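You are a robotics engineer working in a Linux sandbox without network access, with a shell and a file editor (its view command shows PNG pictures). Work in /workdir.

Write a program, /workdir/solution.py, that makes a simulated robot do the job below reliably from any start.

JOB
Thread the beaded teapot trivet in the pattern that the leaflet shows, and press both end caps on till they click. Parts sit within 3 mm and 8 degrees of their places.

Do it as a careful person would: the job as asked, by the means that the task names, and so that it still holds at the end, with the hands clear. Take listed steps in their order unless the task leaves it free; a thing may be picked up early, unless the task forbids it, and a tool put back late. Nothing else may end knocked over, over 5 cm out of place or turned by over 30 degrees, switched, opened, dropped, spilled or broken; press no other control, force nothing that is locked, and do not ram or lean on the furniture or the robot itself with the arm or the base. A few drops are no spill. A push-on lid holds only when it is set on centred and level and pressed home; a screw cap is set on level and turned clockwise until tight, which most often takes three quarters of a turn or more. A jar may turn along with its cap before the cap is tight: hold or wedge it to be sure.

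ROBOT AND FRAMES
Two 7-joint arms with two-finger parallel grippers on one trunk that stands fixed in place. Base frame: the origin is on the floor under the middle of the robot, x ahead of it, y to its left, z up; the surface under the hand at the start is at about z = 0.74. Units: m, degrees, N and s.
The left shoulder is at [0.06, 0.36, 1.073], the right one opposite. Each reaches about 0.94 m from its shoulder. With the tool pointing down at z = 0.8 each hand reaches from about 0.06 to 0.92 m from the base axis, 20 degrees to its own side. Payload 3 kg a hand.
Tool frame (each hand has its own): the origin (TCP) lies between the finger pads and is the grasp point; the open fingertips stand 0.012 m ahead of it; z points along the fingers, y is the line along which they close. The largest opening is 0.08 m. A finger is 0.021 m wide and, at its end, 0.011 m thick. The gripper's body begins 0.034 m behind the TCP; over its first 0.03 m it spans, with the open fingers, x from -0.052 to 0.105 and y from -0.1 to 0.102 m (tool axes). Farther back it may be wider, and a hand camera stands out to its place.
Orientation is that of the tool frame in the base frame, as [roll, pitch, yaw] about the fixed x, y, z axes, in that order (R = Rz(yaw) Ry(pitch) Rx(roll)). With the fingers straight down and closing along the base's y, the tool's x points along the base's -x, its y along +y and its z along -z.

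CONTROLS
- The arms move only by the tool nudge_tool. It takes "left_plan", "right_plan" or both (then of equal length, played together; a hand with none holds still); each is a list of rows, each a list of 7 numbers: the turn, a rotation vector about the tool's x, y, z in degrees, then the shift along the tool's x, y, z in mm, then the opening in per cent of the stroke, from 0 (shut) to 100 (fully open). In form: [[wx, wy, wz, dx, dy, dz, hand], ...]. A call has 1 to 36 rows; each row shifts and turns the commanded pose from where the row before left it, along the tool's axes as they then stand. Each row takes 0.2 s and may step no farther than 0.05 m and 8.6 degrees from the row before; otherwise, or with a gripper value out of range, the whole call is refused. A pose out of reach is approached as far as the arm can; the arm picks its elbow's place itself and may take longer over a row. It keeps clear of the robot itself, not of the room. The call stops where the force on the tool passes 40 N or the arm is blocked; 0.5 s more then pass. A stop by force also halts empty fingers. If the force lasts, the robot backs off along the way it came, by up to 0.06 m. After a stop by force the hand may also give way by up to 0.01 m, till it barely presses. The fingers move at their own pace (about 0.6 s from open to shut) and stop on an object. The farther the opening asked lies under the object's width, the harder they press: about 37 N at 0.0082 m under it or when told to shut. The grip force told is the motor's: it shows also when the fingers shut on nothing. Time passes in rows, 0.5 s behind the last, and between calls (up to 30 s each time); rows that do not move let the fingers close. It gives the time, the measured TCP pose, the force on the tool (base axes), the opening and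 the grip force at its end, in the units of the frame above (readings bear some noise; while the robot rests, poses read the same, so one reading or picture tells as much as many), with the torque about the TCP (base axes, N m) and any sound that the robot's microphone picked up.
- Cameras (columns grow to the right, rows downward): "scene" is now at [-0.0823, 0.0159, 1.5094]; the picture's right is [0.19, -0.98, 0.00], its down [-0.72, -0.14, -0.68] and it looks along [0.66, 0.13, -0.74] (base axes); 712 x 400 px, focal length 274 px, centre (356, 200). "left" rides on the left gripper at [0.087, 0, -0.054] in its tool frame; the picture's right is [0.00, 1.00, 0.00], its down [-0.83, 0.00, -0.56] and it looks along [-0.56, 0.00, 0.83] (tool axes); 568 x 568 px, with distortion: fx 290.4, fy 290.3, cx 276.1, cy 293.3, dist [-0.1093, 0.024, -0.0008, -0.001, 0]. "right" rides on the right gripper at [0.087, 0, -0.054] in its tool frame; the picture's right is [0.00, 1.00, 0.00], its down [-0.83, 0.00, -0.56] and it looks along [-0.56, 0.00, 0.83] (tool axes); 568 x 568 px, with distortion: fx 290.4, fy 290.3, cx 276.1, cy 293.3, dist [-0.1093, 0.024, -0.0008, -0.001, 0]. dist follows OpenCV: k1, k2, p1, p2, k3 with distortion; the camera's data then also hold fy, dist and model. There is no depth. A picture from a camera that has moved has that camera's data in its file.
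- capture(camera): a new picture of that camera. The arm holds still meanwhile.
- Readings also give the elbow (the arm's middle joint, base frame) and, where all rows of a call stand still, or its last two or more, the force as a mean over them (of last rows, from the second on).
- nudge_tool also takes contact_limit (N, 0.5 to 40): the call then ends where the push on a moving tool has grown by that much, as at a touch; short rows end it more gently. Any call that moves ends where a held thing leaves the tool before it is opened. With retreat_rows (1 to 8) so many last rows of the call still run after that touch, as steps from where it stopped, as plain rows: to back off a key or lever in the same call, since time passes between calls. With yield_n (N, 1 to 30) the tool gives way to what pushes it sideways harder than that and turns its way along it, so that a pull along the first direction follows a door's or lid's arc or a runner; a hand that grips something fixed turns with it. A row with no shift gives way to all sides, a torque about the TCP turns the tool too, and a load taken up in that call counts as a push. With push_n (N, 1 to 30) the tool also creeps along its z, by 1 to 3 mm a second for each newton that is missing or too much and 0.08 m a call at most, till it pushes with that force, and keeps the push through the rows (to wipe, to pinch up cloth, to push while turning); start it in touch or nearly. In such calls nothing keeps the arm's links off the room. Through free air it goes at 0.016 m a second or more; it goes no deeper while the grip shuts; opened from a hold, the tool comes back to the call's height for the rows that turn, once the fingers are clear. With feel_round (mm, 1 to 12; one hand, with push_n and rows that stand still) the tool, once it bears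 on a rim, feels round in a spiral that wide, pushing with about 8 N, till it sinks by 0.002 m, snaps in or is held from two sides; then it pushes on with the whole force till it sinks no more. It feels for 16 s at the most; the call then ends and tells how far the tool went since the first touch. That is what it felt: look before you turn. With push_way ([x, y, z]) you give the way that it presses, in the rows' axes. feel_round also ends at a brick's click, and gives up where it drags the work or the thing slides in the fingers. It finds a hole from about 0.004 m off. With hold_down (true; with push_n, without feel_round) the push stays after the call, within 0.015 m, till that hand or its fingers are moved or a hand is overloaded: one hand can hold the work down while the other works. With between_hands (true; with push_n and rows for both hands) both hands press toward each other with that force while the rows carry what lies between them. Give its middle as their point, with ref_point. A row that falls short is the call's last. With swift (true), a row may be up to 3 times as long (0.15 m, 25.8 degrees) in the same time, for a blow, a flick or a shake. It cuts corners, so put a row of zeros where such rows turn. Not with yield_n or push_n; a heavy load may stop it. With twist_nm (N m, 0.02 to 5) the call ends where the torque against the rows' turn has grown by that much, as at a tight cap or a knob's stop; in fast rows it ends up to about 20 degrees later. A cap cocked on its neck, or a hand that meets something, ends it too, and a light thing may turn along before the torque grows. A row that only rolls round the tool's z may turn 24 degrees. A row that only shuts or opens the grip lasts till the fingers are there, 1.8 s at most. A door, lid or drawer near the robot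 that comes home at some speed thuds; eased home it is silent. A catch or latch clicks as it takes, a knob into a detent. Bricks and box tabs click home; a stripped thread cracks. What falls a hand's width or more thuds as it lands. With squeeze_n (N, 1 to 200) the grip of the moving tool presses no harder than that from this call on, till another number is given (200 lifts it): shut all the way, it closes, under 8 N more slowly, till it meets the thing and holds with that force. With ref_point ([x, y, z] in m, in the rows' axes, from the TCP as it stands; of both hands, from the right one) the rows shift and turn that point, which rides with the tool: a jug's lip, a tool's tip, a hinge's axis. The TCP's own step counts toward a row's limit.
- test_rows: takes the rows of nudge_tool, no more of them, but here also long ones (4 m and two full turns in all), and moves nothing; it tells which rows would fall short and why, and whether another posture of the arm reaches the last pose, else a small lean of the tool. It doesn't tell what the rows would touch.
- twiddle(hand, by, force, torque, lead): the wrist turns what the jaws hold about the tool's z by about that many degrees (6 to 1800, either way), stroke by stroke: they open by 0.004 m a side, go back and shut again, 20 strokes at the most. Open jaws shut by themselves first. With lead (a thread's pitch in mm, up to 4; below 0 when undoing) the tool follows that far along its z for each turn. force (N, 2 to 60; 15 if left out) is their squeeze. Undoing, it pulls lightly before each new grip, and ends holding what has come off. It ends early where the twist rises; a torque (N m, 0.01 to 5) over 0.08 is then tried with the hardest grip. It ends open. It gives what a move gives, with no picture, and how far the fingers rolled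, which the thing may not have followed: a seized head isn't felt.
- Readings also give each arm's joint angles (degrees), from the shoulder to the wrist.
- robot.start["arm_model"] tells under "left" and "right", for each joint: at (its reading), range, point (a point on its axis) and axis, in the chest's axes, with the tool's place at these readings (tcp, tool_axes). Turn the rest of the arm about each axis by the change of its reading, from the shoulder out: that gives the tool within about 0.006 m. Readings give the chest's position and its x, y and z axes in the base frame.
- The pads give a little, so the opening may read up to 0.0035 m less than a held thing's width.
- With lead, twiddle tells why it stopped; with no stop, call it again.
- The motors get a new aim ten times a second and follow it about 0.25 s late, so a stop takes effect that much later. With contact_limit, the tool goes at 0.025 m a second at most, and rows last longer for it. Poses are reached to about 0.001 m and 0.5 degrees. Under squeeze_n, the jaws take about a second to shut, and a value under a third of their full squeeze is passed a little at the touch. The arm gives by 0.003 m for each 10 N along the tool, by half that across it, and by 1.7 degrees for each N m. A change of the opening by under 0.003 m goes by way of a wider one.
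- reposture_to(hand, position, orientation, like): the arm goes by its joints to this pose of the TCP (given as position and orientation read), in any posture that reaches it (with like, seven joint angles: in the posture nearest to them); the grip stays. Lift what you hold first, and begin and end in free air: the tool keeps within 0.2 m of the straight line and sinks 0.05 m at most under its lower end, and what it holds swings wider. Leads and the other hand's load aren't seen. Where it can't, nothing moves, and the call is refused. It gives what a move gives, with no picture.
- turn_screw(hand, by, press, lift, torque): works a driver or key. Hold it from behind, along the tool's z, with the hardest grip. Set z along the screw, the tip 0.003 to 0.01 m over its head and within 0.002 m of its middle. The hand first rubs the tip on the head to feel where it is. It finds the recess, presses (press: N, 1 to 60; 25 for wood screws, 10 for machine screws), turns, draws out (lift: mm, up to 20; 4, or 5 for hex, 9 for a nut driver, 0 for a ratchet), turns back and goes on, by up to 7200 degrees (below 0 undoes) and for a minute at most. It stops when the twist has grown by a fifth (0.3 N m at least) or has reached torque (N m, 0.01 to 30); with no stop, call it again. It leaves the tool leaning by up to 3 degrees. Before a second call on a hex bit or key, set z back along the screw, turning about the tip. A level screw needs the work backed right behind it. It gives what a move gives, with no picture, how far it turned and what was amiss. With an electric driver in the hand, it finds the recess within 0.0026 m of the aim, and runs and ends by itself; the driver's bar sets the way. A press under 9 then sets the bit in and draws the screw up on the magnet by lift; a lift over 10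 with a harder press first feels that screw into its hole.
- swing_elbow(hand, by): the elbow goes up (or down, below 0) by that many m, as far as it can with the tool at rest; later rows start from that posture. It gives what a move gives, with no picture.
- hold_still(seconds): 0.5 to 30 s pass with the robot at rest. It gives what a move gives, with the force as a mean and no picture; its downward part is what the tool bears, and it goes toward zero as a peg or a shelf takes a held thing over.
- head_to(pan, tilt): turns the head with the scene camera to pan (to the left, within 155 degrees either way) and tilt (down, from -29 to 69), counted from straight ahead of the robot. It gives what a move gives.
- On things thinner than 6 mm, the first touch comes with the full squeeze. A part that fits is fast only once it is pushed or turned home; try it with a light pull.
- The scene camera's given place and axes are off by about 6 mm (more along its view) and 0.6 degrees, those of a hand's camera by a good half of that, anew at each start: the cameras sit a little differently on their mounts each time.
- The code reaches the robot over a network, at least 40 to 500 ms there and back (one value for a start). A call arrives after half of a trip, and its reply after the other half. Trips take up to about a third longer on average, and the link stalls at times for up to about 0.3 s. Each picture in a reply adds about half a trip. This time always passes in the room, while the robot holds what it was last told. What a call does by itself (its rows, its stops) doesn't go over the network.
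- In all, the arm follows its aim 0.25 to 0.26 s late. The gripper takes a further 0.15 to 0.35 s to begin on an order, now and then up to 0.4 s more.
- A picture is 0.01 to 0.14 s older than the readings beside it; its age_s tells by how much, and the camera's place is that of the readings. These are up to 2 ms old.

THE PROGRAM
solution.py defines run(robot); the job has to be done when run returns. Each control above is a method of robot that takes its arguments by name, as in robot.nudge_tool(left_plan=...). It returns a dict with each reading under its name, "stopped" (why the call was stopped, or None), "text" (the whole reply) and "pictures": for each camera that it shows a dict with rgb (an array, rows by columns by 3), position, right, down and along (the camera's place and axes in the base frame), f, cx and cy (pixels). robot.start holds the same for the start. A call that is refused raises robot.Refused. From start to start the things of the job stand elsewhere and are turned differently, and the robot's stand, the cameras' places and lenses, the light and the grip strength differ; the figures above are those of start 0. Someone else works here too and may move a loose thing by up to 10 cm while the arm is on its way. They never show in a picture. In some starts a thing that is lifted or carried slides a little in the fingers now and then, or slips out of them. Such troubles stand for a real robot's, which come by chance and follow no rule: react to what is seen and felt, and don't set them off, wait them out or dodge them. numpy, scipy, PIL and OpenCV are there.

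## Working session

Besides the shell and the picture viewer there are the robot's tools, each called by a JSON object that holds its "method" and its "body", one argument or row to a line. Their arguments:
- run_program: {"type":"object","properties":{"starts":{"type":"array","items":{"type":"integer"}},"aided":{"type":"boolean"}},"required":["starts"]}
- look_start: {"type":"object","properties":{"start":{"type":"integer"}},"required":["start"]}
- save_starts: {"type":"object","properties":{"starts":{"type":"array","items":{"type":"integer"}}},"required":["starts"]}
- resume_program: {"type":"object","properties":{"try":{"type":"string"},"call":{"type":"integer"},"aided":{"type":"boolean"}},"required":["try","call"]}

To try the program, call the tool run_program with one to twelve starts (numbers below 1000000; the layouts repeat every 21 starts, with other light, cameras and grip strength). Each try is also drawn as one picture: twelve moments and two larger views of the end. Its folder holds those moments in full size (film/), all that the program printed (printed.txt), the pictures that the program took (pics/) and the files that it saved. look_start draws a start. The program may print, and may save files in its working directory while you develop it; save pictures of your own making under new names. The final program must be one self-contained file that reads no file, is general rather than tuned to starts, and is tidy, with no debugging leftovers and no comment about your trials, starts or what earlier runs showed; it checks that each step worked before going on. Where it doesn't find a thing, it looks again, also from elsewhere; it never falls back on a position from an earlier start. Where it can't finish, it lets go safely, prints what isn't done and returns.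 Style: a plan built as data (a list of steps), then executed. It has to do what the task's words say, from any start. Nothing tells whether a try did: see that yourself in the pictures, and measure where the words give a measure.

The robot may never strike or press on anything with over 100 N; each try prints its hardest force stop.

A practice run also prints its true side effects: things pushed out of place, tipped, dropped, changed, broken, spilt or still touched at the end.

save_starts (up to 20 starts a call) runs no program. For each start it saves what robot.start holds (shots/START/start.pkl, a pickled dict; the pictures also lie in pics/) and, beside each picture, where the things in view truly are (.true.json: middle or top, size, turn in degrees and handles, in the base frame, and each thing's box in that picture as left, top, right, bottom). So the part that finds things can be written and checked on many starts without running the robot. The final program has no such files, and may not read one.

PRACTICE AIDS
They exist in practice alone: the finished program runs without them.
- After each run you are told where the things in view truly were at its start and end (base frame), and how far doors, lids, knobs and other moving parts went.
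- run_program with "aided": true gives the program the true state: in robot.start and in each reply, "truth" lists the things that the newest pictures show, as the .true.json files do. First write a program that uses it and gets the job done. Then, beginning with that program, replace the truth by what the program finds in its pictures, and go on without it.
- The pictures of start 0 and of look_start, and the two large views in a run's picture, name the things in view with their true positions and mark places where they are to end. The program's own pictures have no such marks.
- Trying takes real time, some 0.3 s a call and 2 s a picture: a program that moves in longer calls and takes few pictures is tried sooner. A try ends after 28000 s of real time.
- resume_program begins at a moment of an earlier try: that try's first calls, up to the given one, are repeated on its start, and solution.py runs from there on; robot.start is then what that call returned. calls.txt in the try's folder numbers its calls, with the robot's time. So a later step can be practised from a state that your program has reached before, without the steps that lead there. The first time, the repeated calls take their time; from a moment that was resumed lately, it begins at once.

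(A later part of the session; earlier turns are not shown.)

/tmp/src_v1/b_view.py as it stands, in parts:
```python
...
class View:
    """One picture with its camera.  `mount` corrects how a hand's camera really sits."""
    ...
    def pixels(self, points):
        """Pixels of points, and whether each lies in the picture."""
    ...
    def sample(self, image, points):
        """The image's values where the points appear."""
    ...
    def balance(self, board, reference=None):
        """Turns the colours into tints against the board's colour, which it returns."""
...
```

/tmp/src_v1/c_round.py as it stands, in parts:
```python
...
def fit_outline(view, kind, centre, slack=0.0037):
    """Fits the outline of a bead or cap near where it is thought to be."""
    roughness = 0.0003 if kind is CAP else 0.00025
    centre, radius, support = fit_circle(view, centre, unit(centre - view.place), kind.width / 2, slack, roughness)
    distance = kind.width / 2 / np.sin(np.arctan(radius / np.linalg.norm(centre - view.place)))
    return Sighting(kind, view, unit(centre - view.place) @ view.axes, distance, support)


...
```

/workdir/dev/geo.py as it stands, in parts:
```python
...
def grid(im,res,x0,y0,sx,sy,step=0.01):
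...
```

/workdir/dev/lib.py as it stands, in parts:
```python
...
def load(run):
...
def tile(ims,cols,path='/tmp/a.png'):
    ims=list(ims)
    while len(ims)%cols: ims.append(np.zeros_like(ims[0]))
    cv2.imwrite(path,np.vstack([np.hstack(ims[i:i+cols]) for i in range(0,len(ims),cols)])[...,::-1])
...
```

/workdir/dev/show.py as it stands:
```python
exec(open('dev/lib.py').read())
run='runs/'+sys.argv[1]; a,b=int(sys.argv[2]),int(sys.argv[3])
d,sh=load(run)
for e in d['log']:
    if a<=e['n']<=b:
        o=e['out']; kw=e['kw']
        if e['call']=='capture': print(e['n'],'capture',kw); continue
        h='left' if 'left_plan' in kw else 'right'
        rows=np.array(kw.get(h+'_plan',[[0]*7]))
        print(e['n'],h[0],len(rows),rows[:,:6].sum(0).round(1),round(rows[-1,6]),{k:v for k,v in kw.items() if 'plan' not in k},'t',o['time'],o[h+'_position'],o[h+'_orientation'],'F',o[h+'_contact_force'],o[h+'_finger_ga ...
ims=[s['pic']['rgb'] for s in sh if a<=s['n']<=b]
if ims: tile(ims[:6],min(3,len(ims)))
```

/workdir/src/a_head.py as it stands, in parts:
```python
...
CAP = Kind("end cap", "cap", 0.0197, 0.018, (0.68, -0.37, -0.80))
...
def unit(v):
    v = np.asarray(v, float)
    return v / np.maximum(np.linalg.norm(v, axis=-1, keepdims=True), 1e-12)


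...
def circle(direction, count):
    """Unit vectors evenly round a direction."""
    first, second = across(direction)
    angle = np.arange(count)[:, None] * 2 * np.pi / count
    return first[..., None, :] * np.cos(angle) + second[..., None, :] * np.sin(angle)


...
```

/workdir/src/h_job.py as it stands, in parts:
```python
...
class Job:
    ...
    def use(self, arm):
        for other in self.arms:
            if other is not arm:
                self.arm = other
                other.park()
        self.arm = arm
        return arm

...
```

{"method": "run_program", "body": {
  "starts": [2,9,19,7,4,5,8,15],
  "aided": true
}}

```text
start 2: the program ran to its end; ended at 601 s after 245 calls; force stops 0; side effects: tv bead6 is still touched; picture: runs/021_start2/film.png
truly, at the start (base frame, m): large red bead middle [0.577, -0.172, 0.763], turned -63.0 degrees; large cream bead middle [0.527, 0.092, 0.763], turned -89.0 degrees; large cream bead middle [0.756, 0.025, 0.763], turned 140.0 degrees; large red bead middle [0.728, 0.422, 0.763], turned 23.0 degrees; large black bead middle [0.689, -0.174, 0.763], turned -160.0 degrees; large green bead middle [0.789, 0.423, 0.763], turned -15.0 degrees; large green bead middle [0.721, -0.125, 0.763], turned -18.0 degrees; large black bead middle [0.558, -0.086, 0.763], turned 84.0 degrees; large black bead middle [0.662, 0.485, 0.763], turned 16.0 degrees; large green bead middle [0.668, 0.315, 0.763], turned 85.0 degrees; large green bead middle [0.702, 0.223, 0.763], turned 125.0 degrees; large black bead middle [0.65, 0.271, 0.763], turned -25.0 degrees; large red bead middle [0.795, -0.07, 0.763], turned 93.0 degrees; large cream bead middle [0.528, 0.336, 0.763], turned -96.0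 degrees; large cream bead middle [0.735, 0.279, 0.763], turned 157.0 degrees; large red bead middle [0.61, -0.09, 0.763], turned -83.0 degrees
truly, at the end (base frame, m): large red bead middle [0.655, 0.101, 0.779], turned -64.0 degrees; large cream bead middle [0.527, 0.092, 0.763], turned -89.0 degrees; large cream bead middle [0.655, 0.137, 0.779], turned 140.0 degrees; large red bead middle [0.655, 0.209, 0.779], turned 23.0 degrees; large black bead middle [0.689, -0.174, 0.763], turned -160.0 degrees; large green bead middle [0.655, 0.172, 0.833], turned -17.0 degrees; large green bead middle [0.4, -0.439, 1.039], turned -79.0 degrees; large black bead middle [0.655, 0.101, 0.801], turned 80.0 degrees; large black bead middle [0.655, 0.21, 0.833], turned 15.0 degrees; large green bead middle [0.654, 0.137, 0.801], turned 139.0 degrees; large green bead middle [0.655, 0.173, 0.801], turned 125.0 degrees; large black bead middle [0.654, 0.209, 0.801], turned 6.0 degrees; large red bead middle [0.795, -0.07, 0.763], turned 93.0 degrees; large cream bead middle [0.528, 0.336, 0.763], turned -96.0 degrees; large cream bead middle [0.654, 0.173, 0.779], turned 155.0 degrees; large red bead middle [0.657, -0.134, 0.763], turned -89.0 degrees
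T 3 the fingers did not close on the red bead
T 11 there is no room for the green bead
T 11 there is no room for the green bead
T 11 there is no room for the green bead
T 11 there is no room for the green bead
T 11 there is no room for the green bead
T 11 there is no room for the green bead
T 11 there is no room for the green bead
T 11 there is no room for the green bead
Not done: could not put the green bead on rod 3 (part 12 of 20), nor any later step: there is no room for the green bead.
T 11 there is no room for the green bead
T 11 there is no room for the green bead
T 11 there is no room for the green bead
T 11 there is no room for the green bead
T 11 there is no room for the green bead
T 11 there is no room for the green bead
T 11 there is no room for the green bead
T 11 there is no room for the green bead
calls 245 pics 57 real s 697 cpu 101

start 9: the program ran to its end; ended at 1476 s after 641 calls; force stops 0; side effects: none; picture: runs/021_start9/film.png
truly, at the start (base frame, m): large red bead middle [0.598, -0.161, 0.763], turned 66.0 degrees; large cream bead middle [0.494, -0.217, 0.763], turned 116.0 degrees; large cream bead middle [0.634, 0.007, 0.763], turned -17.0 degrees; large red bead middle [0.552, 0.199, 0.763], turned 5.0 degrees; large black bead middle [0.494, 0.13, 0.763], turned 147.0 degrees; large green bead middle [0.627, 0.446, 0.763], turned -101.0 degrees; large green bead middle [0.624, 0.05, 0.763], turned 84.0 degrees; large black bead middle [0.542, 0.069, 0.763], turned -13.0 degrees; large black bead middle [0.589, 0.308, 0.763], turned 12.0 degrees; large green bead middle [0.461, 0.391, 0.763], turned 25.0 degrees; large green bead middle [0.585, 0.521, 0.763], turned -42.0 degrees; large black bead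 middle [0.612, 0.262, 0.763], turned -45.0 degrees; large red bead middle [0.805, -0.013, 0.763], turned -22.0 degrees; large cream bead middle [0.519, 0.485, 0.763], turned 116.0 degrees; large cream bead middle [0.562, 0.363, 0.763], turned 6.0 degrees; large red bead middle [0.696, -0.026, 0.763], turned -49.0 degrees
truly, at the end (base frame, m): large red bead middle [0.606, 0.209, 0.854], turned 66.0 degrees; large cream bead middle [0.605, 0.172, 0.779], turned -16.0 degrees; large red bead middle [0.605, 0.209, 0.779], turned -66.0 degrees; large black bead middle [0.605, 0.101, 0.801], turned -170.0 degrees; large black bead middle [0.605, 0.101, 0.833], turned -112.0 degrees; large black bead middle [0.605, 0.208, 0.801], turned -12.0 degrees; large green bead middle [0.605, 0.136, 0.833], turned -45.0 degrees; large black bead middle [0.605, 0.208, 0.833], turned -45.0 degrees; large red bead middle [0.605, 0.101, 0.779], turned -51.0 degrees; thin pale bar middle [0.604, 0.155, 0.817], turned -90.0 degrees; thick dark bar middle [0.605, 0.154, 0.873], turned 90.0 degrees; wooden end cap middle [0.693, 0.285, 0.761], turned 59.0 degrees; blue napkin middle [0.582, -0.467, 0.754]; trivet frame middle [0.605, 0.155, 0.824], turned -90.0 degrees
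T 0 the fingers did not close on the green bead
T 16 the red bead could not be carried there
T 16 the red bead slipped out
T 18 the end cap has moved in the fingers
T 18 the end cap did not click
T 18 the end cap could not be carried there
T 18 the end cap slipped out
T 18 the end cap has moved in the fingers
T 18 the end cap did not go on
T 18 the end cap did not go on
T 18 the end cap did not go on
Not done: could not put the end cap on rod 1 (part 19 of 20), nor any later step: the end cap did not go on.
calls 641 pics 161 real s 1445 cpu 109

start 19: the program ran to its end; ended at 1474 s after 605 calls; force stops 0; side effects: none; picture: runs/021_start19/film.png
truly, at the start (base frame, m): large red bead middle [0.678, -0.053, 0.763], turned 34.0 degrees; large cream bead middle [0.52, -0.31, 0.763], turned 70.0 degrees; large cream bead middle [0.724, -0.228, 0.763], turned -96.0 degrees; large red bead middle [0.533, 0.417, 0.763], turned 109.0 degrees; large black bead middle [0.667, -0.289, 0.763], turned -60.0 degrees; large green bead middle [0.635, 0.268, 0.763], turned -141.0 degrees; large green bead middle [0.832, -0.054, 0.763], turned -15.0 degrees; large black bead middle [0.678, -0.136, 0.763], turned -147.0 degrees; large black bead middle [0.836, 0.152, 0.763], turned -37.0 degrees; large green bead middle [0.623, 0.378, 0.763], turned 97.0 degrees; large green bead middle [0.806, 0.199, 0.763], turned -10.0 degrees; large black bead middle [0.731, 0.337, 0.763], turned -67.0 degrees; large red bead middle [0.769, -0.043, 0.763], turned -84.0 degrees; large cream bead middle [0.738, 0.125, 0.763], turned 48.0 degrees; large cream bead middle [0.819, 0.091, 0.763], turned 96.0 degrees; large red bead middle [0.513, -0.167, 0.763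], turned -125.0 degrees
truly, at the end (base frame, m): large cream bead middle [0.656, 0.074, 0.779], turned -96.0 degrees; large red bead middle [0.655, 0.003, 0.854], turned 109.0 degrees; large green bead middle [0.655, 0.037, 0.801], turned -171.0 degrees; large green bead middle [0.655, 0.037, 0.833], turned -6.0 degrees; large black bead middle [0.655, 0.002, 0.801], turned -149.0 degrees; large black bead middle [0.654, 0.002, 0.833], turned -36.0 degrees; large green bead middle [0.655, 0.075, 0.801], turned -10.0 degrees; large cream bead middle [0.655, 0.038, 0.779], turned 87.0 degrees; large red bead middle [0.655, 0.001, 0.779], turned -126.0 degrees; thin pale bar middle [0.655, 0.056, 0.817], turned 90.0 degrees; thick dark bar middle [0.654, 0.057, 0.873], turned -90.0 degrees; wooden end cap middle [0.655, 0.11, 0.892], turned 0.0 degrees; wooden end cap middle [0.696, -0.032, 0.762], turned -75.0 degrees; blue napkin middle [0.632, -0.567, 0.754]
T 18 the end cap has moved in the fingers
T 18 the end cap slipped out
T 19 the end cap did not click
T 19 the end cap did not go on
T 19 the end cap has moved in the fingers
T 19 the end cap has moved in the fingers
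T 19 the end cap has moved in the fingers
T 19 the end cap has moved in the fingers
T 19 the right hand was stopped: stopped in row 7 (right hand): the held th
T 19 the fingers met something on the way to the end cap
Not done: could not put the end cap on rod 4 (part 20 of 20), nor any later step: the fingers met something on the way to the end cap.
calls 605 pics 136 real s 1555 cpu 116

start 7: the program ran to its end; ended at 1325 s after 614 calls; force stops 0; side effects: none; picture: runs/021_start7/film.png
truly, at the start (base frame, m): large red bead middle [0.691, -0.137, 0.763], turned 37.0 degrees; large cream bead middle [0.802, -0.116, 0.763], turned 25.0 degrees; large cream bead middle [0.551, -0.322, 0.763], turned 167.0 degrees; large red bead middle [0.757, 0.269, 0.763], turned 23.0 degrees; large black bead middle [0.705, -0.184, 0.763], turned -102.0 degrees; large green bead middle [0.635, 0.302, 0.763], turned -136.0 degrees; large green bead middle [0.761, -0.211, 0.763], turned 139.0 degrees; large black bead middle [0.697, -0.256, 0.763], turned -135.0 degrees; large black bead middle [0.502, 0.426, 0.763], turned 34.0 degrees; large green bead middle [0.662, 0.391, 0.763], turned -114.0 degrees; large green bead middle [0.634, 0.241, 0.763], turned -134.0 degrees; large black bead middle [0.57, 0.383, 0.763], turned -37.0 degrees; large red bead middle [0.699, -0.086, 0.763], turned -98.0 degrees; large cream bead middle [0.807, 0.257, 0.763], turned -87.0 degrees; large cream bead middle [0.739, 0.321, 0.763], turned 114.0 degrees; large red bead middle [0.656, -0.192, 0.763], turned -86.0 degrees
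truly, at the end (base frame, m): large red bead middle [0.605, 0.001, 0.779], turned 24.0 degrees; large black bead middle [0.605, 0.0, 0.801], turned -46.0 degrees; large green bead middle [0.606, 0.037, 0.801], turned -136.0 degrees; large green bead middle [0.606, 0.073, 0.833], turned 135.0 degrees; large black bead middle [0.605, 0.109, 0.833], turned -135.0 degrees; large black bead middle [0.606, 0.001, 0.833], turned -92.0 degrees; large green bead middle [0.605, 0.036, 0.833], turned -105.0 degrees; large black bead middle [0.605, 0.109, 0.801], turned -36.0 degrees; large red bead middle [0.605, 0.108, 0.779], turned -92.0 degrees; large cream bead middle [0.605, 0.037, 0.779], turned -48.0 degrees; large cream bead middle [0.604, 0.072, 0.779], turned 128.0 degrees; thin pale bar middle [0.605, 0.055, 0.817], turned -90.0 degrees; thick dark bar middle [0.606, 0.054, 0.873], turned 90.0 degrees; wooden end cap middle [0.696, 0.186, 0.761], turned 71.0 degrees; wooden end cap middle [0.605, 0.109, 0.893], turned 162.0 degrees; blue napkin middle [0.582, -0.567, 0.754]
T 7 the black bead could not be carried there
T 7 the black bead slipped out
T 18 the end cap did not click
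T 18 the end cap has moved in the fingers
T 18 the end cap did not go on
T 18 the end cap did not go on
T 18 the end cap slipped out
T 18 the end cap did not go on
T 18 the end cap did not go on
T 18 the end cap did not go on
Not done: could not put the end cap on rod 1 (part 19 of 20), nor any later step: the end cap did not go on.
calls 614 pics 154 real s 1394 cpu 100

start 4: the program ran to its end; ended at 913 s after 396 calls; force stops 0; side effects: none; picture: runs/021_start4/film.png
truly, at the start (base frame, m): large red bead middle [0.622, 0.029, 0.763], turned -13.0 degrees; large cream bead middle [0.831, 0.024, 0.763], turned 35.0 degrees; large cream bead middle [0.7, 0.027, 0.763], turned -107.0 degrees; large red bead middle [0.738, 0.434, 0.763], turned 51.0 degrees; large black bead middle [0.638, -0.139, 0.763], turned -85.0 degrees; large green bead middle [0.812, 0.424, 0.763], turned 149.0 degrees; large green bead middle [0.811, -0.102, 0.763], turned 85.0 degrees; large black bead middle [0.579, -0.163, 0.763], turned 31.0 degrees; large black bead middle [0.817, 0.277, 0.763], turned 87.0 degrees; large green bead middle [0.861, 0.268, 0.763], turned 136.0 degrees; large green bead middle [0.657, 0.509, 0.763], turned 155.0 degrees; large black bead middle [0.739, 0.208, 0.763], turned -107.0 degrees; large red bead middle [0.707, -0.172, 0.763], turned 103.0 degrees; large cream bead middle [0.78, 0.375, 0.763], turned -3.0 degrees; large cream bead middle [0.52, 0.487, 0.763], turned 133.0 degrees; large red bead middle [0.769, 0.121, 0.763], turned -64.0 degrees
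truly, at the end (base frame, m): large red bead middle [0.655, 0.21, 0.779], turned -13.0 degrees; large cream bead middle [0.655, 0.137, 0.854], turned 33.0 degrees; large cream bead middle [0.654, 0.173, 0.779], turned -108.0 degrees; large red bead middle [0.655, 0.21, 0.854], turned 51.0 degrees; large black bead middle [0.655, 0.209, 0.833], turned -105.0 degrees; large green bead middle [0.655, 0.173, 0.801], turned 149.0 degrees; large green bead middle [0.654, 0.138, 0.833], turned 93.0 degrees; large black bead middle [0.654, 0.101, 0.833], turned 31.0 degrees; large black bead middle [0.655, 0.1, 0.801], turned 56.0 degrees; large green bead middle [0.655, 0.173, 0.833], turned 135.0 degrees; large green bead middle [0.654, 0.138, 0.801], turned 152.0 degrees; large black bead middle [0.655, 0.21, 0.801], turned -56.0 degrees; large red bead middle [0.655, 0.102, 0.854], turned 104.0 degrees; large cream bead middle [0.655, 0.137, 0.779], turned -3.0 degrees; large cream bead middle [0.655, 0.172, 0.854], turned 132.0 degrees; large red bead middle [0.655, 0.102, 0.779], turned -65.0 degrees
The trivet is threaded and both end caps are on.
calls 396 pics 88 real s 864 cpu 64

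start 5: the program ran to its end; ended at 835 s after 356 calls; force stops 0; side effects: tv bead1 is still touched; picture: runs/021_start5/film.png
truly, at the start (base frame, m): large red bead middle [0.814, -0.015, 0.763], turned -112.0 degrees; large cream bead middle [0.722, 0.051, 0.763], turned -137.0 degrees; large cream bead middle [0.753, -0.113, 0.763], turned -161.0 degrees; large red bead middle [0.736, 0.468, 0.763], turned 94.0 degrees; large black bead middle [0.508, -0.02, 0.763], turned -75.0 degrees; large green bead middle [0.608, 0.529, 0.763], turned 92.0 degrees; large green bead middle [0.671, -0.174, 0.763], turned -99.0 degrees; large black bead middle [0.67, -0.125, 0.763], turned -142.0 degrees; large black bead middle [0.526, 0.17, 0.763], turned 31.0 degrees; large green bead middle [0.823, 0.267, 0.763], turned -91.0 degrees; large green bead middle [0.519, 0.512, 0.763], turned -165.0 degrees; large black bead middle [0.535, 0.317, 0.763], turned -111.0 degrees; large red bead middle [0.602, -0.18, 0.763], turned -76.0 degrees; large cream bead middle [0.817, 0.322, 0.763], turned -33.0 degrees; large cream bead middle [0.612, 0.141, 0.763], turned -134.0 degrees; large red bead middle [0.627, -0.103, 0.763], turned -93.0 degrees
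truly, at the end (base frame, m): large red bead middle [0.814, -0.015, 0.763], turned -112.0 degrees; large cream bead middle [0.401, 0.439, 1.033], turned 127.0 degrees; large red bead middle [0.655, 0.101, 0.779], turned 93.0 degrees; large black bead middle [0.655, 0.101, 0.801], turned -75.0 degrees; large green bead middle [0.654, 0.137, 0.801], turned 92.0 degrees; large green bead middle [0.655, 0.137, 0.833], turned -99.0 degrees; large black bead middle [0.654, 0.101, 0.833], turned -143.0 degrees; large black bead middle [0.654, 0.209, 0.801], turned 31.0 degrees; large green bead middle [0.655, 0.174, 0.801], turned -90.0 degrees; large green bead middle [0.655, 0.172, 0.833], turned -165.0 degrees; large black bead middle [0.654, 0.209, 0.833], turned -70.0 degrees; large cream bead middle [0.655, 0.137, 0.779], turned -32.0 degrees; large cream bead middle [0.655, 0.173, 0.779], turned -135.0 degrees; large red bead middle [0.654, 0.209, 0.779], turned -103.0 degrees; thin pale bar middle [0.655, 0.154, 0.817], turned 90.0 degrees; thick dark bar middle [0.77, 0.409, 0.76], turned 180.0 degrees
T 2 the cream bead could not be carried there
T 2 the cream bead slipped out
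T 15 there is no room for the cream bead
T 15 there is no room for the cream bead
T 15 there is no room for the cream bead
T 15 there is no room for the cream bead
T 15 there is no room for the cream bead
T 15 there is no room for the cream bead
T 15 there is no room for the cream bead
T 15 there is no room for the cream bead
Not done: could not put the cream bead on rod 3 (part 16 of 20), nor any later step: there is no room for the cream bead.
T 15 there is no room for the cream bead
T 15 there is no room for the cream bead
T 15 there is no room for the cream bead
T 15 there is no room for the cream bead
T 15 there is no room for the cream bead
T 15 there is no room for the cream bead
T 15 there is no room for the cream bead
T 15 there is no room for the cream bead
calls 356 pics 79 real s 882 cpu 134

start 8: the program ran to its end; ended at 850 s after 348 calls; force stops 0; side effects: none; picture: runs/021_start8/film.png
truly, at the start (base frame, m): large red bead middle [0.722, -0.068, 0.763], turned 3.0 degrees; large cream bead middle [0.652, -0.168, 0.763], turned 65.0 degrees; large cream bead middle [0.821, -0.154, 0.763], turned -126.0 degrees; large red bead middle [0.642, 0.145, 0.763], turned 165.0 degrees; large black bead middle [0.61, 0.028, 0.763], turned -98.0 degrees; large green bead middle [0.639, 0.218, 0.763], turned -67.0 degrees; large green bead middle [0.608, -0.048, 0.763], turned 134.0 degrees; large black bead middle [0.596, -0.117, 0.763], turned -116.0 degrees; large black bead middle [0.717, 0.422, 0.763], turned -35.0 degrees; large green bead middle [0.621, 0.444, 0.763], turned -98.0 degrees; large green bead middle [0.682, 0.304, 0.763], turned -91.0 degrees; large black bead middle [0.628, 0.308, 0.763], turned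 0.0 degrees; large red bead middle [0.721, -0.228, 0.763], turned 36.0 degrees; large cream bead middle [0.742, 0.256, 0.763], turned 164.0 degrees; large cream bead middle [0.573, 0.29, 0.763], turned 47.0 degrees; large red bead middle [0.769, -0.167, 0.763], turned -81.0 degrees
truly, at the end (base frame, m): large red bead middle [0.706, 0.051, 0.779], turned 54.0 degrees; large cream bead middle [0.706, 0.122, 0.855], turned 26.0 degrees; large cream bead middle [0.704, 0.087, 0.855], turned -55.0 degrees; large red bead middle [0.705, 0.158, 0.779], turned 94.0 degrees; large black bead middle [0.704, 0.159, 0.801], turned -77.0 degrees; large green bead middle [0.706, 0.122, 0.801], turned -74.0 degrees; large green bead middle [0.705, 0.123, 0.833], turned 112.0 degrees; large black bead middle [0.705, 0.05, 0.833], turned -175.0 degrees; large black bead middle [0.705, 0.158, 0.833], turned -35.0 degrees; large green bead middle [0.704, 0.087, 0.833], turned -98.0 degrees; large green bead middle [0.704, 0.087, 0.801], turned -90.0 degrees; large black bead middle [0.706, 0.051, 0.801], turned 0.0 degrees; large red bead middle [0.704, 0.158, 0.855], turned 11.0 degrees; large cream bead middle [0.705, 0.123, 0.779], turned 159.0 degrees; large cream bead middle [0.705, 0.087, 0.779], turned 45.0 degrees; large red bead middle [0.705, 0.05, 0.855], turned -102.0 degrees
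T 17 no hand gets at the thick dark bar
T 17 no hand gets at the thick dark bar
T 17 no hand gets at the thick dark bar
T 17 no hand gets at the thick dark bar
T 17 no hand gets at the thick dark bar
T 17 no hand gets at the thick dark bar
T 17 no hand gets at the thick dark bar
T 17 no hand gets at the thick dark bar
Not done: could not put the thick dark bar on all rods (part 18 of 20), nor any later step: no hand gets at the thick dark bar.
calls 348 pics 78 real s 803 cpu 62

start 15: the program ran to its end; ended at 579 s after 233 calls; force stops 0; side effects: none; picture: runs/021_start15/film.png
truly, at the start (base frame, m): large red bead middle [0.579, 0.171, 0.763], turned -135.0 degrees; large cream bead middle [0.538, -0.007, 0.763], turned 65.0 degrees; large cream bead middle [0.665, 0.047, 0.763], turned 128.0 degrees; large red bead middle [0.575, 0.262, 0.763], turned -3.0 degrees; large black bead middle [0.529, -0.123, 0.763], turned -90.0 degrees; large green bead middle [0.632, 0.474, 0.763], turned 89.0 degrees; large green bead middle [0.566, -0.166, 0.763], turned -172.0 degrees; large black bead middle [0.54, 0.087, 0.763], turned -180.0 degrees; large black bead middle [0.678, 0.422, 0.763], turned 150.0 degrees; large green bead middle [0.572, 0.457, 0.763], turned 80.0 degrees; large green bead middle [0.582, 0.218, 0.763], turned -26.0 degrees; large black bead middle [0.618, 0.363, 0.763], turned 135.0 degrees; large red bead middle [0.861, -0.025, 0.763], turned -51.0 degrees; large cream bead middle [0.68, 0.479, 0.763], turned 67.0 degrees; large cream bead middle [0.77, 0.43, 0.763], turned -29.0 degrees; large red bead middle [0.64, -0.14, 0.763], turned -92.0 degrees
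truly, at the end (base frame, m): large red bead middle [0.579, 0.171, 0.763], turned -135.0 degrees; large cream bead middle [0.655, 0.137, 0.779], turned 15.0 degrees; large cream bead middle [0.655, 0.173, 0.779], turned 172.0 degrees; large red bead middle [0.655, 0.208, 0.779], turned -20.0 degrees; large black bead middle [0.529, -0.123, 0.763], turned -90.0 degrees; large green bead middle [0.632, 0.474, 0.763], turned 89.0 degrees; large green bead middle [0.566, -0.166, 0.763], turned -172.0 degrees; large black bead middle [0.655, 0.209, 0.801], turned -180.0 degrees; large black bead middle [0.678, 0.422, 0.763], turned 150.0 degrees; large green bead middle [0.656, 0.137, 0.801], turned 72.0 degrees; large green bead middle [0.655, 0.172, 0.801], turned -74.0 degrees; large black bead middle [0.654, 0.102, 0.801], turned 135.0 degrees; large red bead middle [0.861, -0.025, 0.763], turned -51.0 degrees; large cream bead middle [0.68, 0.479, 0.763], turned 67.0 degrees; large cream bead middle [0.77, 0.43, 0.763], turned -29.0 degrees; large red bead middle [0.655, 0.102, 0.779], turned -106.0 degrees
T 8 the thin pale bar is not in its place
T 8 no thin pale bar is to be found
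Not done: could not put the thin pale bar on all rods (part 9 of 20), nor any later step: no thin pale bar is to be found.
calls 233 pics 71 real s 521 cpu 58
```

```bash
cd /workdir; for r in 9 19 7; do echo == $r; awk '/end cap/{f=1} /pick end cap/{g=1} g' runs/021_start$r/notes.txt | grep -v "path\|frame\|refit" | sed -n '/thread 17/,$p' | head -42 | cut -c1-230; done
```

```text
== 9
== 19
[376] thread 17 26.7 None [0.6, 0.5, 0.6]
[380] bar ends [np.float64(-0.0015886540167706533), np.float64(-0.0003673855030104852)]
[382] elbow right [7.6, 50.6, 31.6, 68.6, -25.9, 67.5, -130.9] [25.6, 46.1, 3.5, 69.5, -2.6, 64.4, -141.2] an: row 1|chest position: [0.0001, 0.0001, 1.0729]|chest axes: [[1.0, 0.0, 0.0], [0.0, 1.0, -0.0001], [0.0, 0.0001, 1.0]]|h
[384] axis end cap [-0.3751  0.7563 -0.5361] 0.01 1
[384] pick end cap [ 0.7289 -0.0079  0.7602] right [  0.7289  -0.0079   0.7657 170.       0.       0.    ] 0.0337 -1.26 0.06 err [-2.9748  1.7299  0.4194]
[387] gap 0.0198
[389] held end cap [-0.0388  0.      5.4106] miss 0.54 [ 0.9143  0.9667  0.1586 70.9434  0.0825]
[389] TROUBLE the end cap has moved in the fingers [ 0.7082  0.109   0.9189 89.9936  0.      0.    ]
[389] spot [ 0.743  -0.068   0.7664 90.      0.      0.    ] 0.36
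[390] TROUBLE the end cap slipped out [ 0.7088  0.0876  0.8797 90.9     0.      0.    ]
[391] search end cap
[393] elbow left [21.8, -40.3, -33.9, 155.1, -23.7, 62.0, 6.2] [7.1, -35.8, -19.9, 155.8, -13.1, 58.9, -2.6]  1.3629]|chest position: [0.0001, -0.0002, 1.0729]|chest axes: [[1.0, 0.0, 0.0], [0.0, 1.0, 0.0002], [0.0, -0.0002, 1.0]]
[403] elbow left [41.5, 54.1, -42.1, 66.0, 44.9, 83.3, 38.8] [32.9, 49.2, -26.2, 67.0, 32.3, 78.7, 43.4] , 1.3629]|chest position: [0.0001, 0.0001, 1.0729]|chest axes: [[1.0, 0.0, 0.0], [0.0, 1.0, -0.0001], [0.0, 0.0001, 1.0]]|hea
[409] axis end cap [ 0.0016 -0.8587 -0.5124] 0.03 1
[409] pick end cap [0.7382 0.0682 0.7606] left [   0.7382    0.0682    0.7661 -170.        0.        0.    ] 0.0337 -1.26 0.06 err [-0.924  -3.1863  1.0397]
[412] gap 0.0195
[414] held end cap [0.3718 0.     4.7036] miss 0.72 [ 0.9257  0.9833  0.4967 63.2272  0.0022]
[418] cap 18 [ 2.7678 -0.0408 -0.3793] None [-2.5, 0.1, 14.4] about the tool's z of: [170.0, -220.0]
chest position: [-0.0002, -0.0001, 1.0729]
chest axes: [[1.0, 0.0, 0.0003], [0.0, 1.0, 0.0001], [-0.0003, -0.0001, 1.0]]
head pan, tilt: [15.1, 38.1]
heard: snap
[423] seat 18 [-3.0502 -0.3803  6.9948] 0.56 0.9 0.6233648183780679
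[426] axis end cap [-0.0348  0.2229 -0.9742] 0.02 1
[426] pick end cap [0.705  0.1005 0.7629] left [   0.707     0.1008    0.768  -170.      -22.        0.    ] 0.0337 -0.82 0.06 err [-0.956  -3.0064  0.8757]
[429] gap 0.0192
[429] spot [   0.7295    0.097     0.7668 -180.      -15.        0.    ] 0.07
[432] down [ 0.8885 -0.7933 -1.0617] stopped in row 11 (left hand): the force on the tool changed by as much as was asked; the commanded pose now lies on the row's line, as far along as the tool got [0.3, 0.0, 0.5]
[439] axis end cap [-0.3675  0.1624 -0.9157] 0.09 1
[439] pick end cap [0.7337 0.0972 0.7612] left [   0.7337    0.0972    0.7667 -180.        0.        0.    ] 0.0337 -1.03 0.06 err [-2.8091 -0.1221 -1.6617]
[442] gap 0.0184
[444] held end cap [-1.0058  0.      5.2746] miss 0.86 [  0.9464   0.85     0.5626 168.4223   0.0366]
[448] cap 19 [ 3.1676 -0.9209  5.1416] None [-0.2, 2.5, 19.7] ft joints allow a turn about the tool's z of: [170.0, -200.0]
chest position: [-0.0003, 0.0, 1.0729]
chest axes: [[1.0, 0.0, 0.0004], [0.0, 1.0, 0.0], [-0.0004, 0.0, 1.0]]
head pan, tilt: [15.1, 38.1]
[452] TROUBLE the end cap did not click [  0.6549   0.0019   0.935  -90.0064   0.       0.    ]
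[452] search end cap
[465] elbow left [15.7, 38.8, -32.2, 86.5, 22.4, 61.4, -1.6] [12.7, 37.6, -28.2, 86.7, 19.3, 60.7, 0.0]  1.3658]|chest position: [0.0001, -0.0001, 1.0729]|chest axes: [[1.0, 0.0, 0.0], [0.0, 1.0, 0.0001], [0.0, -0.0001, 1.0]]|head
[481] axis end cap [ 0.0328  0.8994 -0.4359] 0.05 1
[481] pick end cap [ 0.5522 -0.1043  0.7624] right [  0.5522  -0.1043   0.7679 160.       0.       0.    ] 0.0337 -1.29 0.06 err [-0.6147 -0.334  -0.2109]
[484] gap 0.021
== 7
[377] thread 17 27.4 None [-0.5, 0.7, -0.8]
[381] bar ends [np.float64(0.0014096386395813843), np.float64(0.0012758658456125428)]
[384] axis end cap [-0.3126  0.757  -0.5738] 0.02 1
[384] pick end cap [0.68   0.0491 0.76  ] left [   0.68      0.0491    0.7655 -180.        0.        0.    ] 0.0337 -1.23 0.06 err [-2.6816 -0.9575 -0.7116]
[387] gap 0.0193
[389] held end cap [0.0169 0.     6.8082] miss 0.26 [  0.9236   0.9167   0.4293 105.5166   0.033 ]
[393] cap 18 [ 2.2504 -0.6838 -0.248 ] None [-0.7, 2.2, 13.0] ft joints allow a turn about the tool's z of: [180.0, -220.0]
chest position: [-0.0004, -0.0, 1.0729]
chest axes: [[1.0, 0.0, 0.0003], [0.0, 1.0, 0.0], [-0.0003, 0.0, 1.0]]
head pan, tilt: [7.1, 46.2]
[396] TROUBLE the end cap did not click [  0.6062   0.1093   0.935  -89.8999   0.       0.    ]
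[396] search end cap
[410] elbow right [28.7, -44.2, -40.2, 154.0, -29.4, 65.9, 10.3] [-4.5, -34.6, -9.2, 155.6, -6.1, 59.0, -9.2] an: row 1|chest position: [-0.0001, 0.0001, 1.0729]|chest axes: [[1.0, 0.0, 0.0], [0.0, 1.0, -0.0001], [0.0, 0.0001, 1.0
[443] elbow right [-15.4, 21.6, 33.5, 112.2, -15.1, 50.7, -139.1] [2.4, 18.8, 14.4, 112.5, -5.9, 49.6, -145.2] an: row 1|chest position: [-0.0001, 0.0001, 1.0729]|chest axes: [[1.0, 0.0, 0.0], [0.0, 1.0, -0.0001], [0.0, 0.0001, 1.
[453] axis end cap [ 0.833  -0.021  -0.5529] 0.01 1
[453] pick end cap [0.6146 0.4046 0.7602] left [  0.6146   0.4046   0.7657 -90.       0.       0.    ] 0.0337 -1.5 0.06 err [ 0.4597 -0.4949  2.1221]
[456] gap 0.0197
[458] held end cap [1.0746 0.     4.942 ] miss 0.31 [0.9169 0.9667 0.6032 1.4794 0.    ]
[458] TROUBLE the end cap has moved in the fingers [  0.6586   0.1077   0.9184 -89.8999   0.       0.    ]
[458] spot [  0.695    0.1839   0.7659 -90.       0.       0.    ] 0.17
[461] down [ 0.0285  0.2945 -1.3115] stopped in row 11 (left hand): the force on the tool changed by as much as was asked; the commanded pose now lies on the row's line, as far along as the tool got [-0.5, 0.0, 0.3]
[468] axis end cap [ 0.8506  0.0943 -0.5173] 0.01 1
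[468] pick end cap [0.6949 0.1859 0.7607] left [  0.6949   0.1859   0.7662 -90.       0.       0.    ] 0.0337 -1.5 0.06 err [ 0.5063 -1.7732 -1.1589]
[471] gap 0.0197
[473] held end cap [-0.1917  0.      6.2452] miss 0.29 [0.9269 0.9167 0.5077 1.4794 0.    ]
[475] TROUBLE the end cap did not go on [  0.6043   0.1096   0.9141 -90.2     -0.1      0.    ]
[475] spot [  0.6948   0.1851   0.7674 -90.       0.       0.    ] 0.24
[478] down [-0.3505  1.7567 -3.9974] None [-1.5, -0.3, 0.1]
[485] axis end cap [-0.8412 -0.5243 -0.1322] 0.01 1
[485] pick end cap [0.6949 0.1871 0.7616] left [  0.6949   0.1871   0.7671 -90.       0.       0.    ] 0.0337 -1.5 0.06 err [ 0.2678  0.4318 -0.9534]
[488] gap 0.0197
[490] held end cap [0.3908 0.     6.6454] miss 0.08 [  0.9348   0.95     0.501  105.0086   0.0754]
[492] TROUBLE the end cap did not go on [  0.6047   0.1079   0.9081 -89.8      0.2     -0.    ]
[492] spot [  0.6949   0.1846   0.7676 -90.       0.       0.    ] 0.24
[494] spot [  0.6799   0.2296   0.7676 -90.       0.       0.    ] 0.09
[495] TROUBLE the end cap slipped out [  0.6799   0.2296   0.8    -90.       0.       0.    ]
[496] search end cap
[506] elbow left [55.4, 24.5, -41.4, 117.8, 5.3, 35.3, 53.5] [48.2, 22.3, -34.0, 117.9, -0.4, 34.9, 57.4] , -0.3891, 1.3765]|chest position: [-0.0001, -0.0, 1.0729]|chest axes: [[1.0, 0.0, 0.0], [0.0, 1.0, 0.0], [0.0, 0.0, 1.0]]|h
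[510] elbow left [47.8, 22.0, -33.7, 118.1, -0.7, 34.9, 57.5] [30.6, 19.2, -15.9, 117.8, -12.2, 35.6, 65.3] , 1.3765]|chest position: [-0.0001, 0.0001, 1.0729]|chest axes: [[1.0, 0.0, 0.0], [0.0, 1.0, -0.0001], [0.0, 0.0001, 1.0]]
[565] axis end cap [ 0.8497  0.0615 -0.5237] 0.01 1
[565] pick end cap [0.6942 0.1845 0.7601] left [  0.6942   0.1845   0.7656 -90.       0.       0.    ] 0.0337 -1.5 0.09 err [ 0.6826 -1.0963 -1.4769]
[568] gap 0.02
```

```bash
cd /workdir; python3 - <<'EOF'
exec(open('dev/lib.py').read())
for run in ['runs/021_start19','runs/021_start9','runs/021_start7','runs/021_start4','runs/015_start0','runs/015_start7','runs/015_start13','runs/009_start10']:
    d=pickle.load(open(run+'/log.pkl','rb')); seen=[]
    print(run)
    for e in d['log']:
        o=e['out']
        hs=[l for l in o.get('text','').split('\n') if l.startswith('heard')]
        if hs and e['n']>300: print('  ',e['n'],hs, {k:v for k,v in e['kw'].items() if 'plan' not in k})
        for t in o.get('truth') or []:
            if 'cap' in t['name'] and t['centre'][2]<0.9:
                key=(tuple(np.round(np.array(t['centre'])[:2]/0.01)),round(t['centre'][2],3),round(t['tilt']/4))
                if key not in seen: seen.append(key); print('  ',e['n'],t['centre'],t['tilt'],t['size'],t['foot_top_z'])
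EOF
```

```text
runs/021_start19
   418 ['heard: snap'] {'contact_limit': 22}
   450 ['heard: thud'] {'squeeze_n': 200}
   481 [0.555, -0.104, 0.762] 84 [0.02, 0.02, 0.018] [0.748, 0.777]
   484 [0.555, -0.104, 0.762] 86 [0.02, 0.02, 0.018] [0.748, 0.777]
   566 ['heard: thud'] {}
runs/021_start9
   324 [0.736, -0.099, 0.761] 0 [0.02, 0.02, 0.018] [0.752, 0.77]
   342 [0.704, 0.436, 0.761] 0 [0.02, 0.02, 0.018] [0.752, 0.77]
   387 [0.696, 0.285, 0.761] 0 [0.02, 0.02, 0.018] [0.752, 0.77]
   472 [0.68, -0.09, 0.761] 0 [0.02, 0.02, 0.018] [0.752, 0.77]
   476 [0.705, -0.019, 0.761] 0 [0.02, 0.02, 0.018] [0.752, 0.77]
   553 [0.605, 0.208, 0.892] 0 [0.02, 0.02, 0.018] [0.883, 0.901]
   599 ['heard: snap'] {'contact_limit': 4}
runs/021_start7
   492 ['heard: snap'] {'contact_limit': 4}
runs/021_start4
   373 ['heard: snap'] {'contact_limit': 22}
   390 ['heard: snap'] {'contact_limit': 22}
runs/015_start0
   429 ['heard: snap'] {'contact_limit': 22}
   463 ['heard: snap'] {'contact_limit': 22}
runs/015_start7
   417 ['heard: snap'] {'contact_limit': 22}
   435 ['heard: snap'] {'contact_limit': 22}
runs/015_start13
   463 ['heard: snap'] {'contact_limit': 22}
   481 ['heard: snap'] {'contact_limit': 22}
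runs/009_start10
```

```bash
cd /workdir; python3 dev/show.py 021_start7 389 395 | cut -c1-260; python3 dev/show.py 021_start7 490 492 | cut -c1-260;  python3 dev/show.py 021_start4 370 374 | cut -c1-260; python3 dev/show.py 021_start19 414 419 | cut -c1-260; python3 dev/show.py 015_start7 414 418 | cut -c1-260; grep -n "cap 18" runs/021_start9/notes.txt | cut -c1-100; grep -h "^\[.*\] cap 1" runs/015*/notes.txt | cut -c1-200
```

```text
389 capture {'camera': 'left'}
390 l 7 [  0.    0.    0.    0.7 -52.3   1.7] 0 {} t 867.8 [0.6051, 0.1093, 0.9205] [-179.6, 0.0, 89.6] F [0.1, 0.2, -0.9] 0.0193  []
391 l 9 [ 0.   0.   0.   0.   0.  17.3] 0 {'contact_limit': 4} t 870.2 [0.605, 0.1086, 0.9031] [-179.6, 0.0, 89.6] F [-0.6, 0.0, -0.4] 0.0193  []
392 l 2 [0. 0. 0. 0. 0. 0.] 0 {'squeeze_n': 200} t 871.6 [0.6051, 0.1085, 0.9031] [-179.6, 0.0, 90.1] F [-0.3, 0.1, 0.3] 0.0186  []
393 l 13 [ 0.  0.  0.  0.  0. 12.] 0 {'contact_limit': 22} t 874.8 [0.607, 0.1086, 0.8974] [-179.9, 0.1, 90.1] F [-0.7, 2.2, 13.0] 0.0186  []
394 l 5 [ 0.  0.  0.  0.  0. -8.] 0 {} t 876.4 [0.6059, 0.1089, 0.8999] [-179.6, 0.0, 90.1] F [-0.2, 1.8, 2.2] 0.0186  []
395 l 2 [0. 0. 0. 0. 0. 0.] 37 {'squeeze_n': 200} t 877.8 [0.6057, 0.1088, 0.8991] [-179.6, 0.0, 90.1] F [-0.2, 0.0, -0.6] 0.0296  []
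490 capture {'camera': 'left'}
491 l 7 [  0.    0.    0.    0.2 -54.1   1.3] 0 {} t 1070.9 [0.6047, 0.1078, 0.919] [-179.9, 0.0, 90.2] F [0.6, -0.9, -0.5] 0.0197  []
492 l 9 [ 0.   0.   0.   0.   0.  17.5] 0 {'contact_limit': 4} t 1072.8 [0.6047, 0.1079, 0.9081] [-180.0, -0.2, 90.2] F [-0.3, -0.6, 0.2] 0.0198 stopped in row 7 (left hand): the force on the tool changed by as much as was asked; the c ['heard: snap']
370 l 7 [  0.    0.    0.   -1.7 -52.4  -1.9] 0 {} t 856.6 [0.6546, 0.2093, 0.9181] [179.9, 0.2, 90.0] F [-1.0, -1.0, 0.0] 0.0199  []
371 l 9 [ 0.   0.   0.   0.   0.  17.5] 0 {'contact_limit': 4} t 859.1 [0.655, 0.2089, 0.8994] [179.9, 0.2, 90.0] F [-1.1, 0.2, 0.5] 0.0199  []
372 l 2 [0. 0. 0. 0. 0. 0.] 0 {'squeeze_n': 200} t 860.6 [0.6549, 0.2091, 0.9004] [179.9, 0.2, 90.0] F [1.0, -0.1, 0.1] 0.0186  []
373 l 13 [ 0.  0.  0.  0.  0. 12.] 0 {'contact_limit': 22} t 863.9 [0.6568, 0.2095, 0.896] [179.6, 0.3, 90.0] F [-2.0, 1.4, 15.1] 0.0186  ['heard: snap']
374 l 5 [ 0.  0.  0.  0.  0. -8.] 0 {} t 865.6 [0.6559, 0.2089, 0.8963] [179.8, 0.2, 90.0] F [0.0, 0.2, 0.2] 0.0186  []
414 capture {'camera': 'left'}
415 l 7 [  0.    0.    0.    3.4 -53.6   1.5] 0 {} t 1026.6 [0.6553, 0.1104, 0.9181] [179.8, 0.4, 90.0] F [-0.1, -0.3, 0.6] 0.0195  []
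416 l 9 [ 0.   0.   0.   0.   0.  18.1] 0 {'contact_limit': 4} t 1029.2 [0.6551, 0.1102, 0.8998] [179.9, 0.4, 90.0] F [0.2, -0.2, -0.5] 0.0195  []
417 l 2 [0. 0. 0. 0. 0. 0.] 0 {'squeeze_n': 200} t 1030.9 [0.6551, 0.1102, 0.8998] [179.9, 0.4, 90.0] F [0.3, 0.4, 0.1] 0.0187  []
418 l 13 [ 0.  0.  0.  0.  0. 12.] 0 {'contact_limit': 22} t 1034.2 [0.657, 0.1101, 0.8954] [179.6, 0.5, 90.0] F [-2.5, 0.1, 14.4] 0.0187  ['heard: snap']
419 l 5 [ 0.  0.  0.  0.  0. -8.] 0 {} t 1036.0 [0.6553, 0.1105, 0.8957] [179.9, 0.3, 90.0] F [-0.4, -1.1, 0.3] 0.0187  []
414 capture {'camera': 'left'}
415 l 6 [ 0.   0.   0.   3.9  0.6 17.2] 0 {'contact_limit': 3} t 846.0 [0.6048, 0.1094, 0.9182] [179.8, -0.5, 89.6] F [0.0, -0.4, 0.1] 0.0184  []
416 l 9 [ 0.   0.   0.   0.   0.  17.5] 0 {'contact_limit': 6} t 848.4 [0.6039, 0.1093, 0.9004] [179.8, -0.5, 89.6] F [-0.1, 0.4, 0.7] 0.0184  []
417 l 12 [ 0.  0.  0.  0.  0. 11.] 0 {'contact_limit': 22} t 851.4 [0.6051, 0.1092, 0.8982] [179.6, -0.4, 89.7] F [-0.3, 4.5, 19.5] 0.0185  ['heard: snap']
418 l 5 [ 0.  0.  0.  0.  0. -8.] 0 {} t 853.0 [0.6045, 0.1089, 0.8985] [179.7, -0.4, 89.6] F [0.6, -0.8, 0.7] 0.0184  []
240:[400] cap 18 [ 1.5635 -0.41   -0.4799] None [-0.6, 2.5, 13.5] ft joints allow a turn about the t
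[429] cap 18 [ 3.2372 -0.2315 -0.1602] None [-1.7, 1.7, 14.3]  a turn about the tool's z of: [170.0, -230.0]
[463] cap 19 [2.6116 0.09   0.3374] None [-1.4, 4.2, 16.1]  about the tool's z of: [170.0, -210.0]
[463] cap 18 [ 2.0131  0.5388 -0.7464] None [-0.2, -0.5, 12.8] about the tool's z of: [160.0, -230.0]
[481] cap 19 [ 1.2933 -0.4396 -0.3159] None [0.1, 0.6, 16.2] ow a turn about the tool's z of: [170.0, -220.0]
[417] cap 18 [ 0.3653 -0.0725  0.3006] None [-0.3, 4.5, 19.5] llow a turn about the tool's z of: [180.0, -160.0]
[435] cap 19 [ 0.6115 -0.5568  0.1689] None [0.2, 0.0, 16.0] llow a turn about the tool's z of: [190.0, -140.0]
```

```bash
cd /workdir; python3 - <<'EOF'
exec(open('dev/lib.py').read())
d,sh=load('runs/021_start19')
ims=[]
def crop(s,p,r=0.022):
    v=View(s['pic']); uv,ok=v.pixels(np.array(p)); dist=np.linalg.norm(v.place-p)
    if not ok or dist>0.3: return None
    h=int(r/dist*290); x,y=int(uv[0]),int(uv[1])
    im=cv2.getRectSubPix(s['pic']['rgb'],(2*h,2*h),(float(uv[0]),float(uv[1])))
    im=cv2.resize(im,(220,220),interpolation=cv2.INTER_CUBIC); cv2.putText(im,str(s['n']),(3,14),0,0.5,(255,255,0)); return im
for s in sh:
    n=s['n']
    p=[0.7289,-0.0079,0.761] if 380<=n<=384 else [0.705,0.1005,0.762] if 392<=n<=426 else [0.7337,0.0972,0.762] if 432<=n<=439 else [0.555,-0.104,0.762] if 455<=n<=481 else None
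    if p is not None:
        im=crop(s,np.array(p))
        if im is not None: ims.append(im)
print(len(ims)); tile(ims[:28],7)
EOF
```

```text
12
```

View /tmp/a.png

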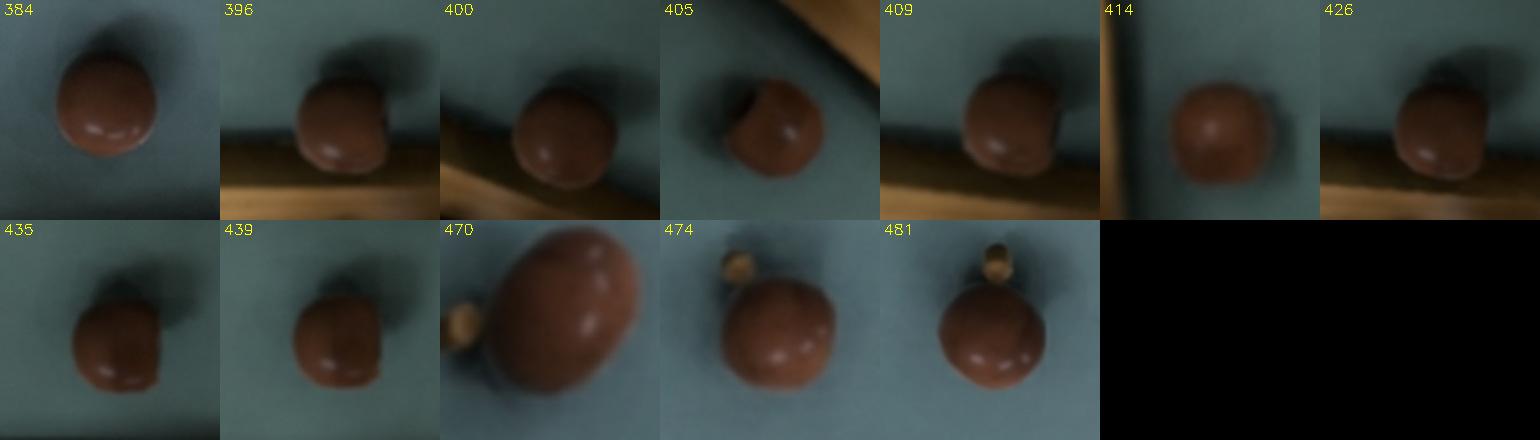

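```bash
cd /workdir; cat > /tmp/t.py <<'EOF'
exec(open('dev/lib.py').read())
import re
def mounts(run):
    M={}
    for l in open(run+'/notes.txt'):
        m=re.match(r'\[\d+\] mount (\w+) \[(.*?)\]',l)
        if m: M[m.group(1)]=np.array(m.group(2).split(),float)/1000
    return M
run='runs/021_start19'; d,sh=load(run); M=mounts(run); W=pickle.load(open(run+'/world.pkl','rb')); board=W['board']
def radial(view,c):
    ray=unit(c-view.place); ring=circle(ray,48); radii=np.arange(0.005,0.0145,0.0001)
    t=view.sample(view.tints[...,0],c+ring[:,None]*radii[:,None])
    inner=np.median(t[:,:20]); outer=t[:,-12:].mean(1)
    share=np.clip((t-outer[:,None])/np.maximum(inner-outer,0.05)[:,None],0,1)
    share=np.maximum.accumulate(share[:,::-1],1)[:,::-1]
    r=radii[0]+np.clip((share-0.5)*3+0.5,0,1).sum(1)*0.0001
    return ring,r,inner-outer
import matplotlib; matplotlib.use('Agg'); import matplotlib.pyplot as plt
fig,ax=plt.subplots(3,4,figsize=(16,12)); k=0
for s in sh:
    n=s['n']
    p=[0.7289,-0.0079,0.761] if 380<=n<=384 else [0.705,0.1005,0.762] if 392<=n<=426 and n!=414 else [0.7337,0.0972,0.762] if 432<=n<=439 else [0.555,-0.104,0.762] if 455<=n<=481 else None
    if p is None: continue
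    v=View(s['pic'],M[s['cam']],s['gap']); p=np.array(p)
    if not v.pixels(p)[1] or np.linalg.norm(v.place-p)>0.3: continue
    v.balance(board); sg=fit_outline(v,CAP,p); c=v.place+sg.ray*((p-v.place)@sg.ray)
    ring,r,w=radial(v,c); th=np.arange(48)*2*np.pi/48
    a=ax.flat[k]; k+=1; a.scatter(r*np.cos(th)*1000,r*np.sin(th)*1000,c=np.clip(w,0,0.7),vmin=0,vmax=0.7,s=14); a.plot(10*np.cos(th),10*np.sin(th),lw=0.5); a.set_aspect('equal'); a.set_title(f'{n} {sg.ray.round(2)} {np.linalg.norm(c-v.place):.2f}'); a.grid()
plt.tight_layout(); plt.savefig('/tmp/a.png',dpi=80)
EOF
python3 /tmp/t.py
```

```text
Traceback (most recent call last):
  File "/tmp/t.py", line 18, in <module>
    import matplotlib; matplotlib.use('Agg'); import matplotlib.pyplot as plt
    ^^^^^^^^^^^^^^^^^
ModuleNotFoundError: No module named 'matplotlib'
```

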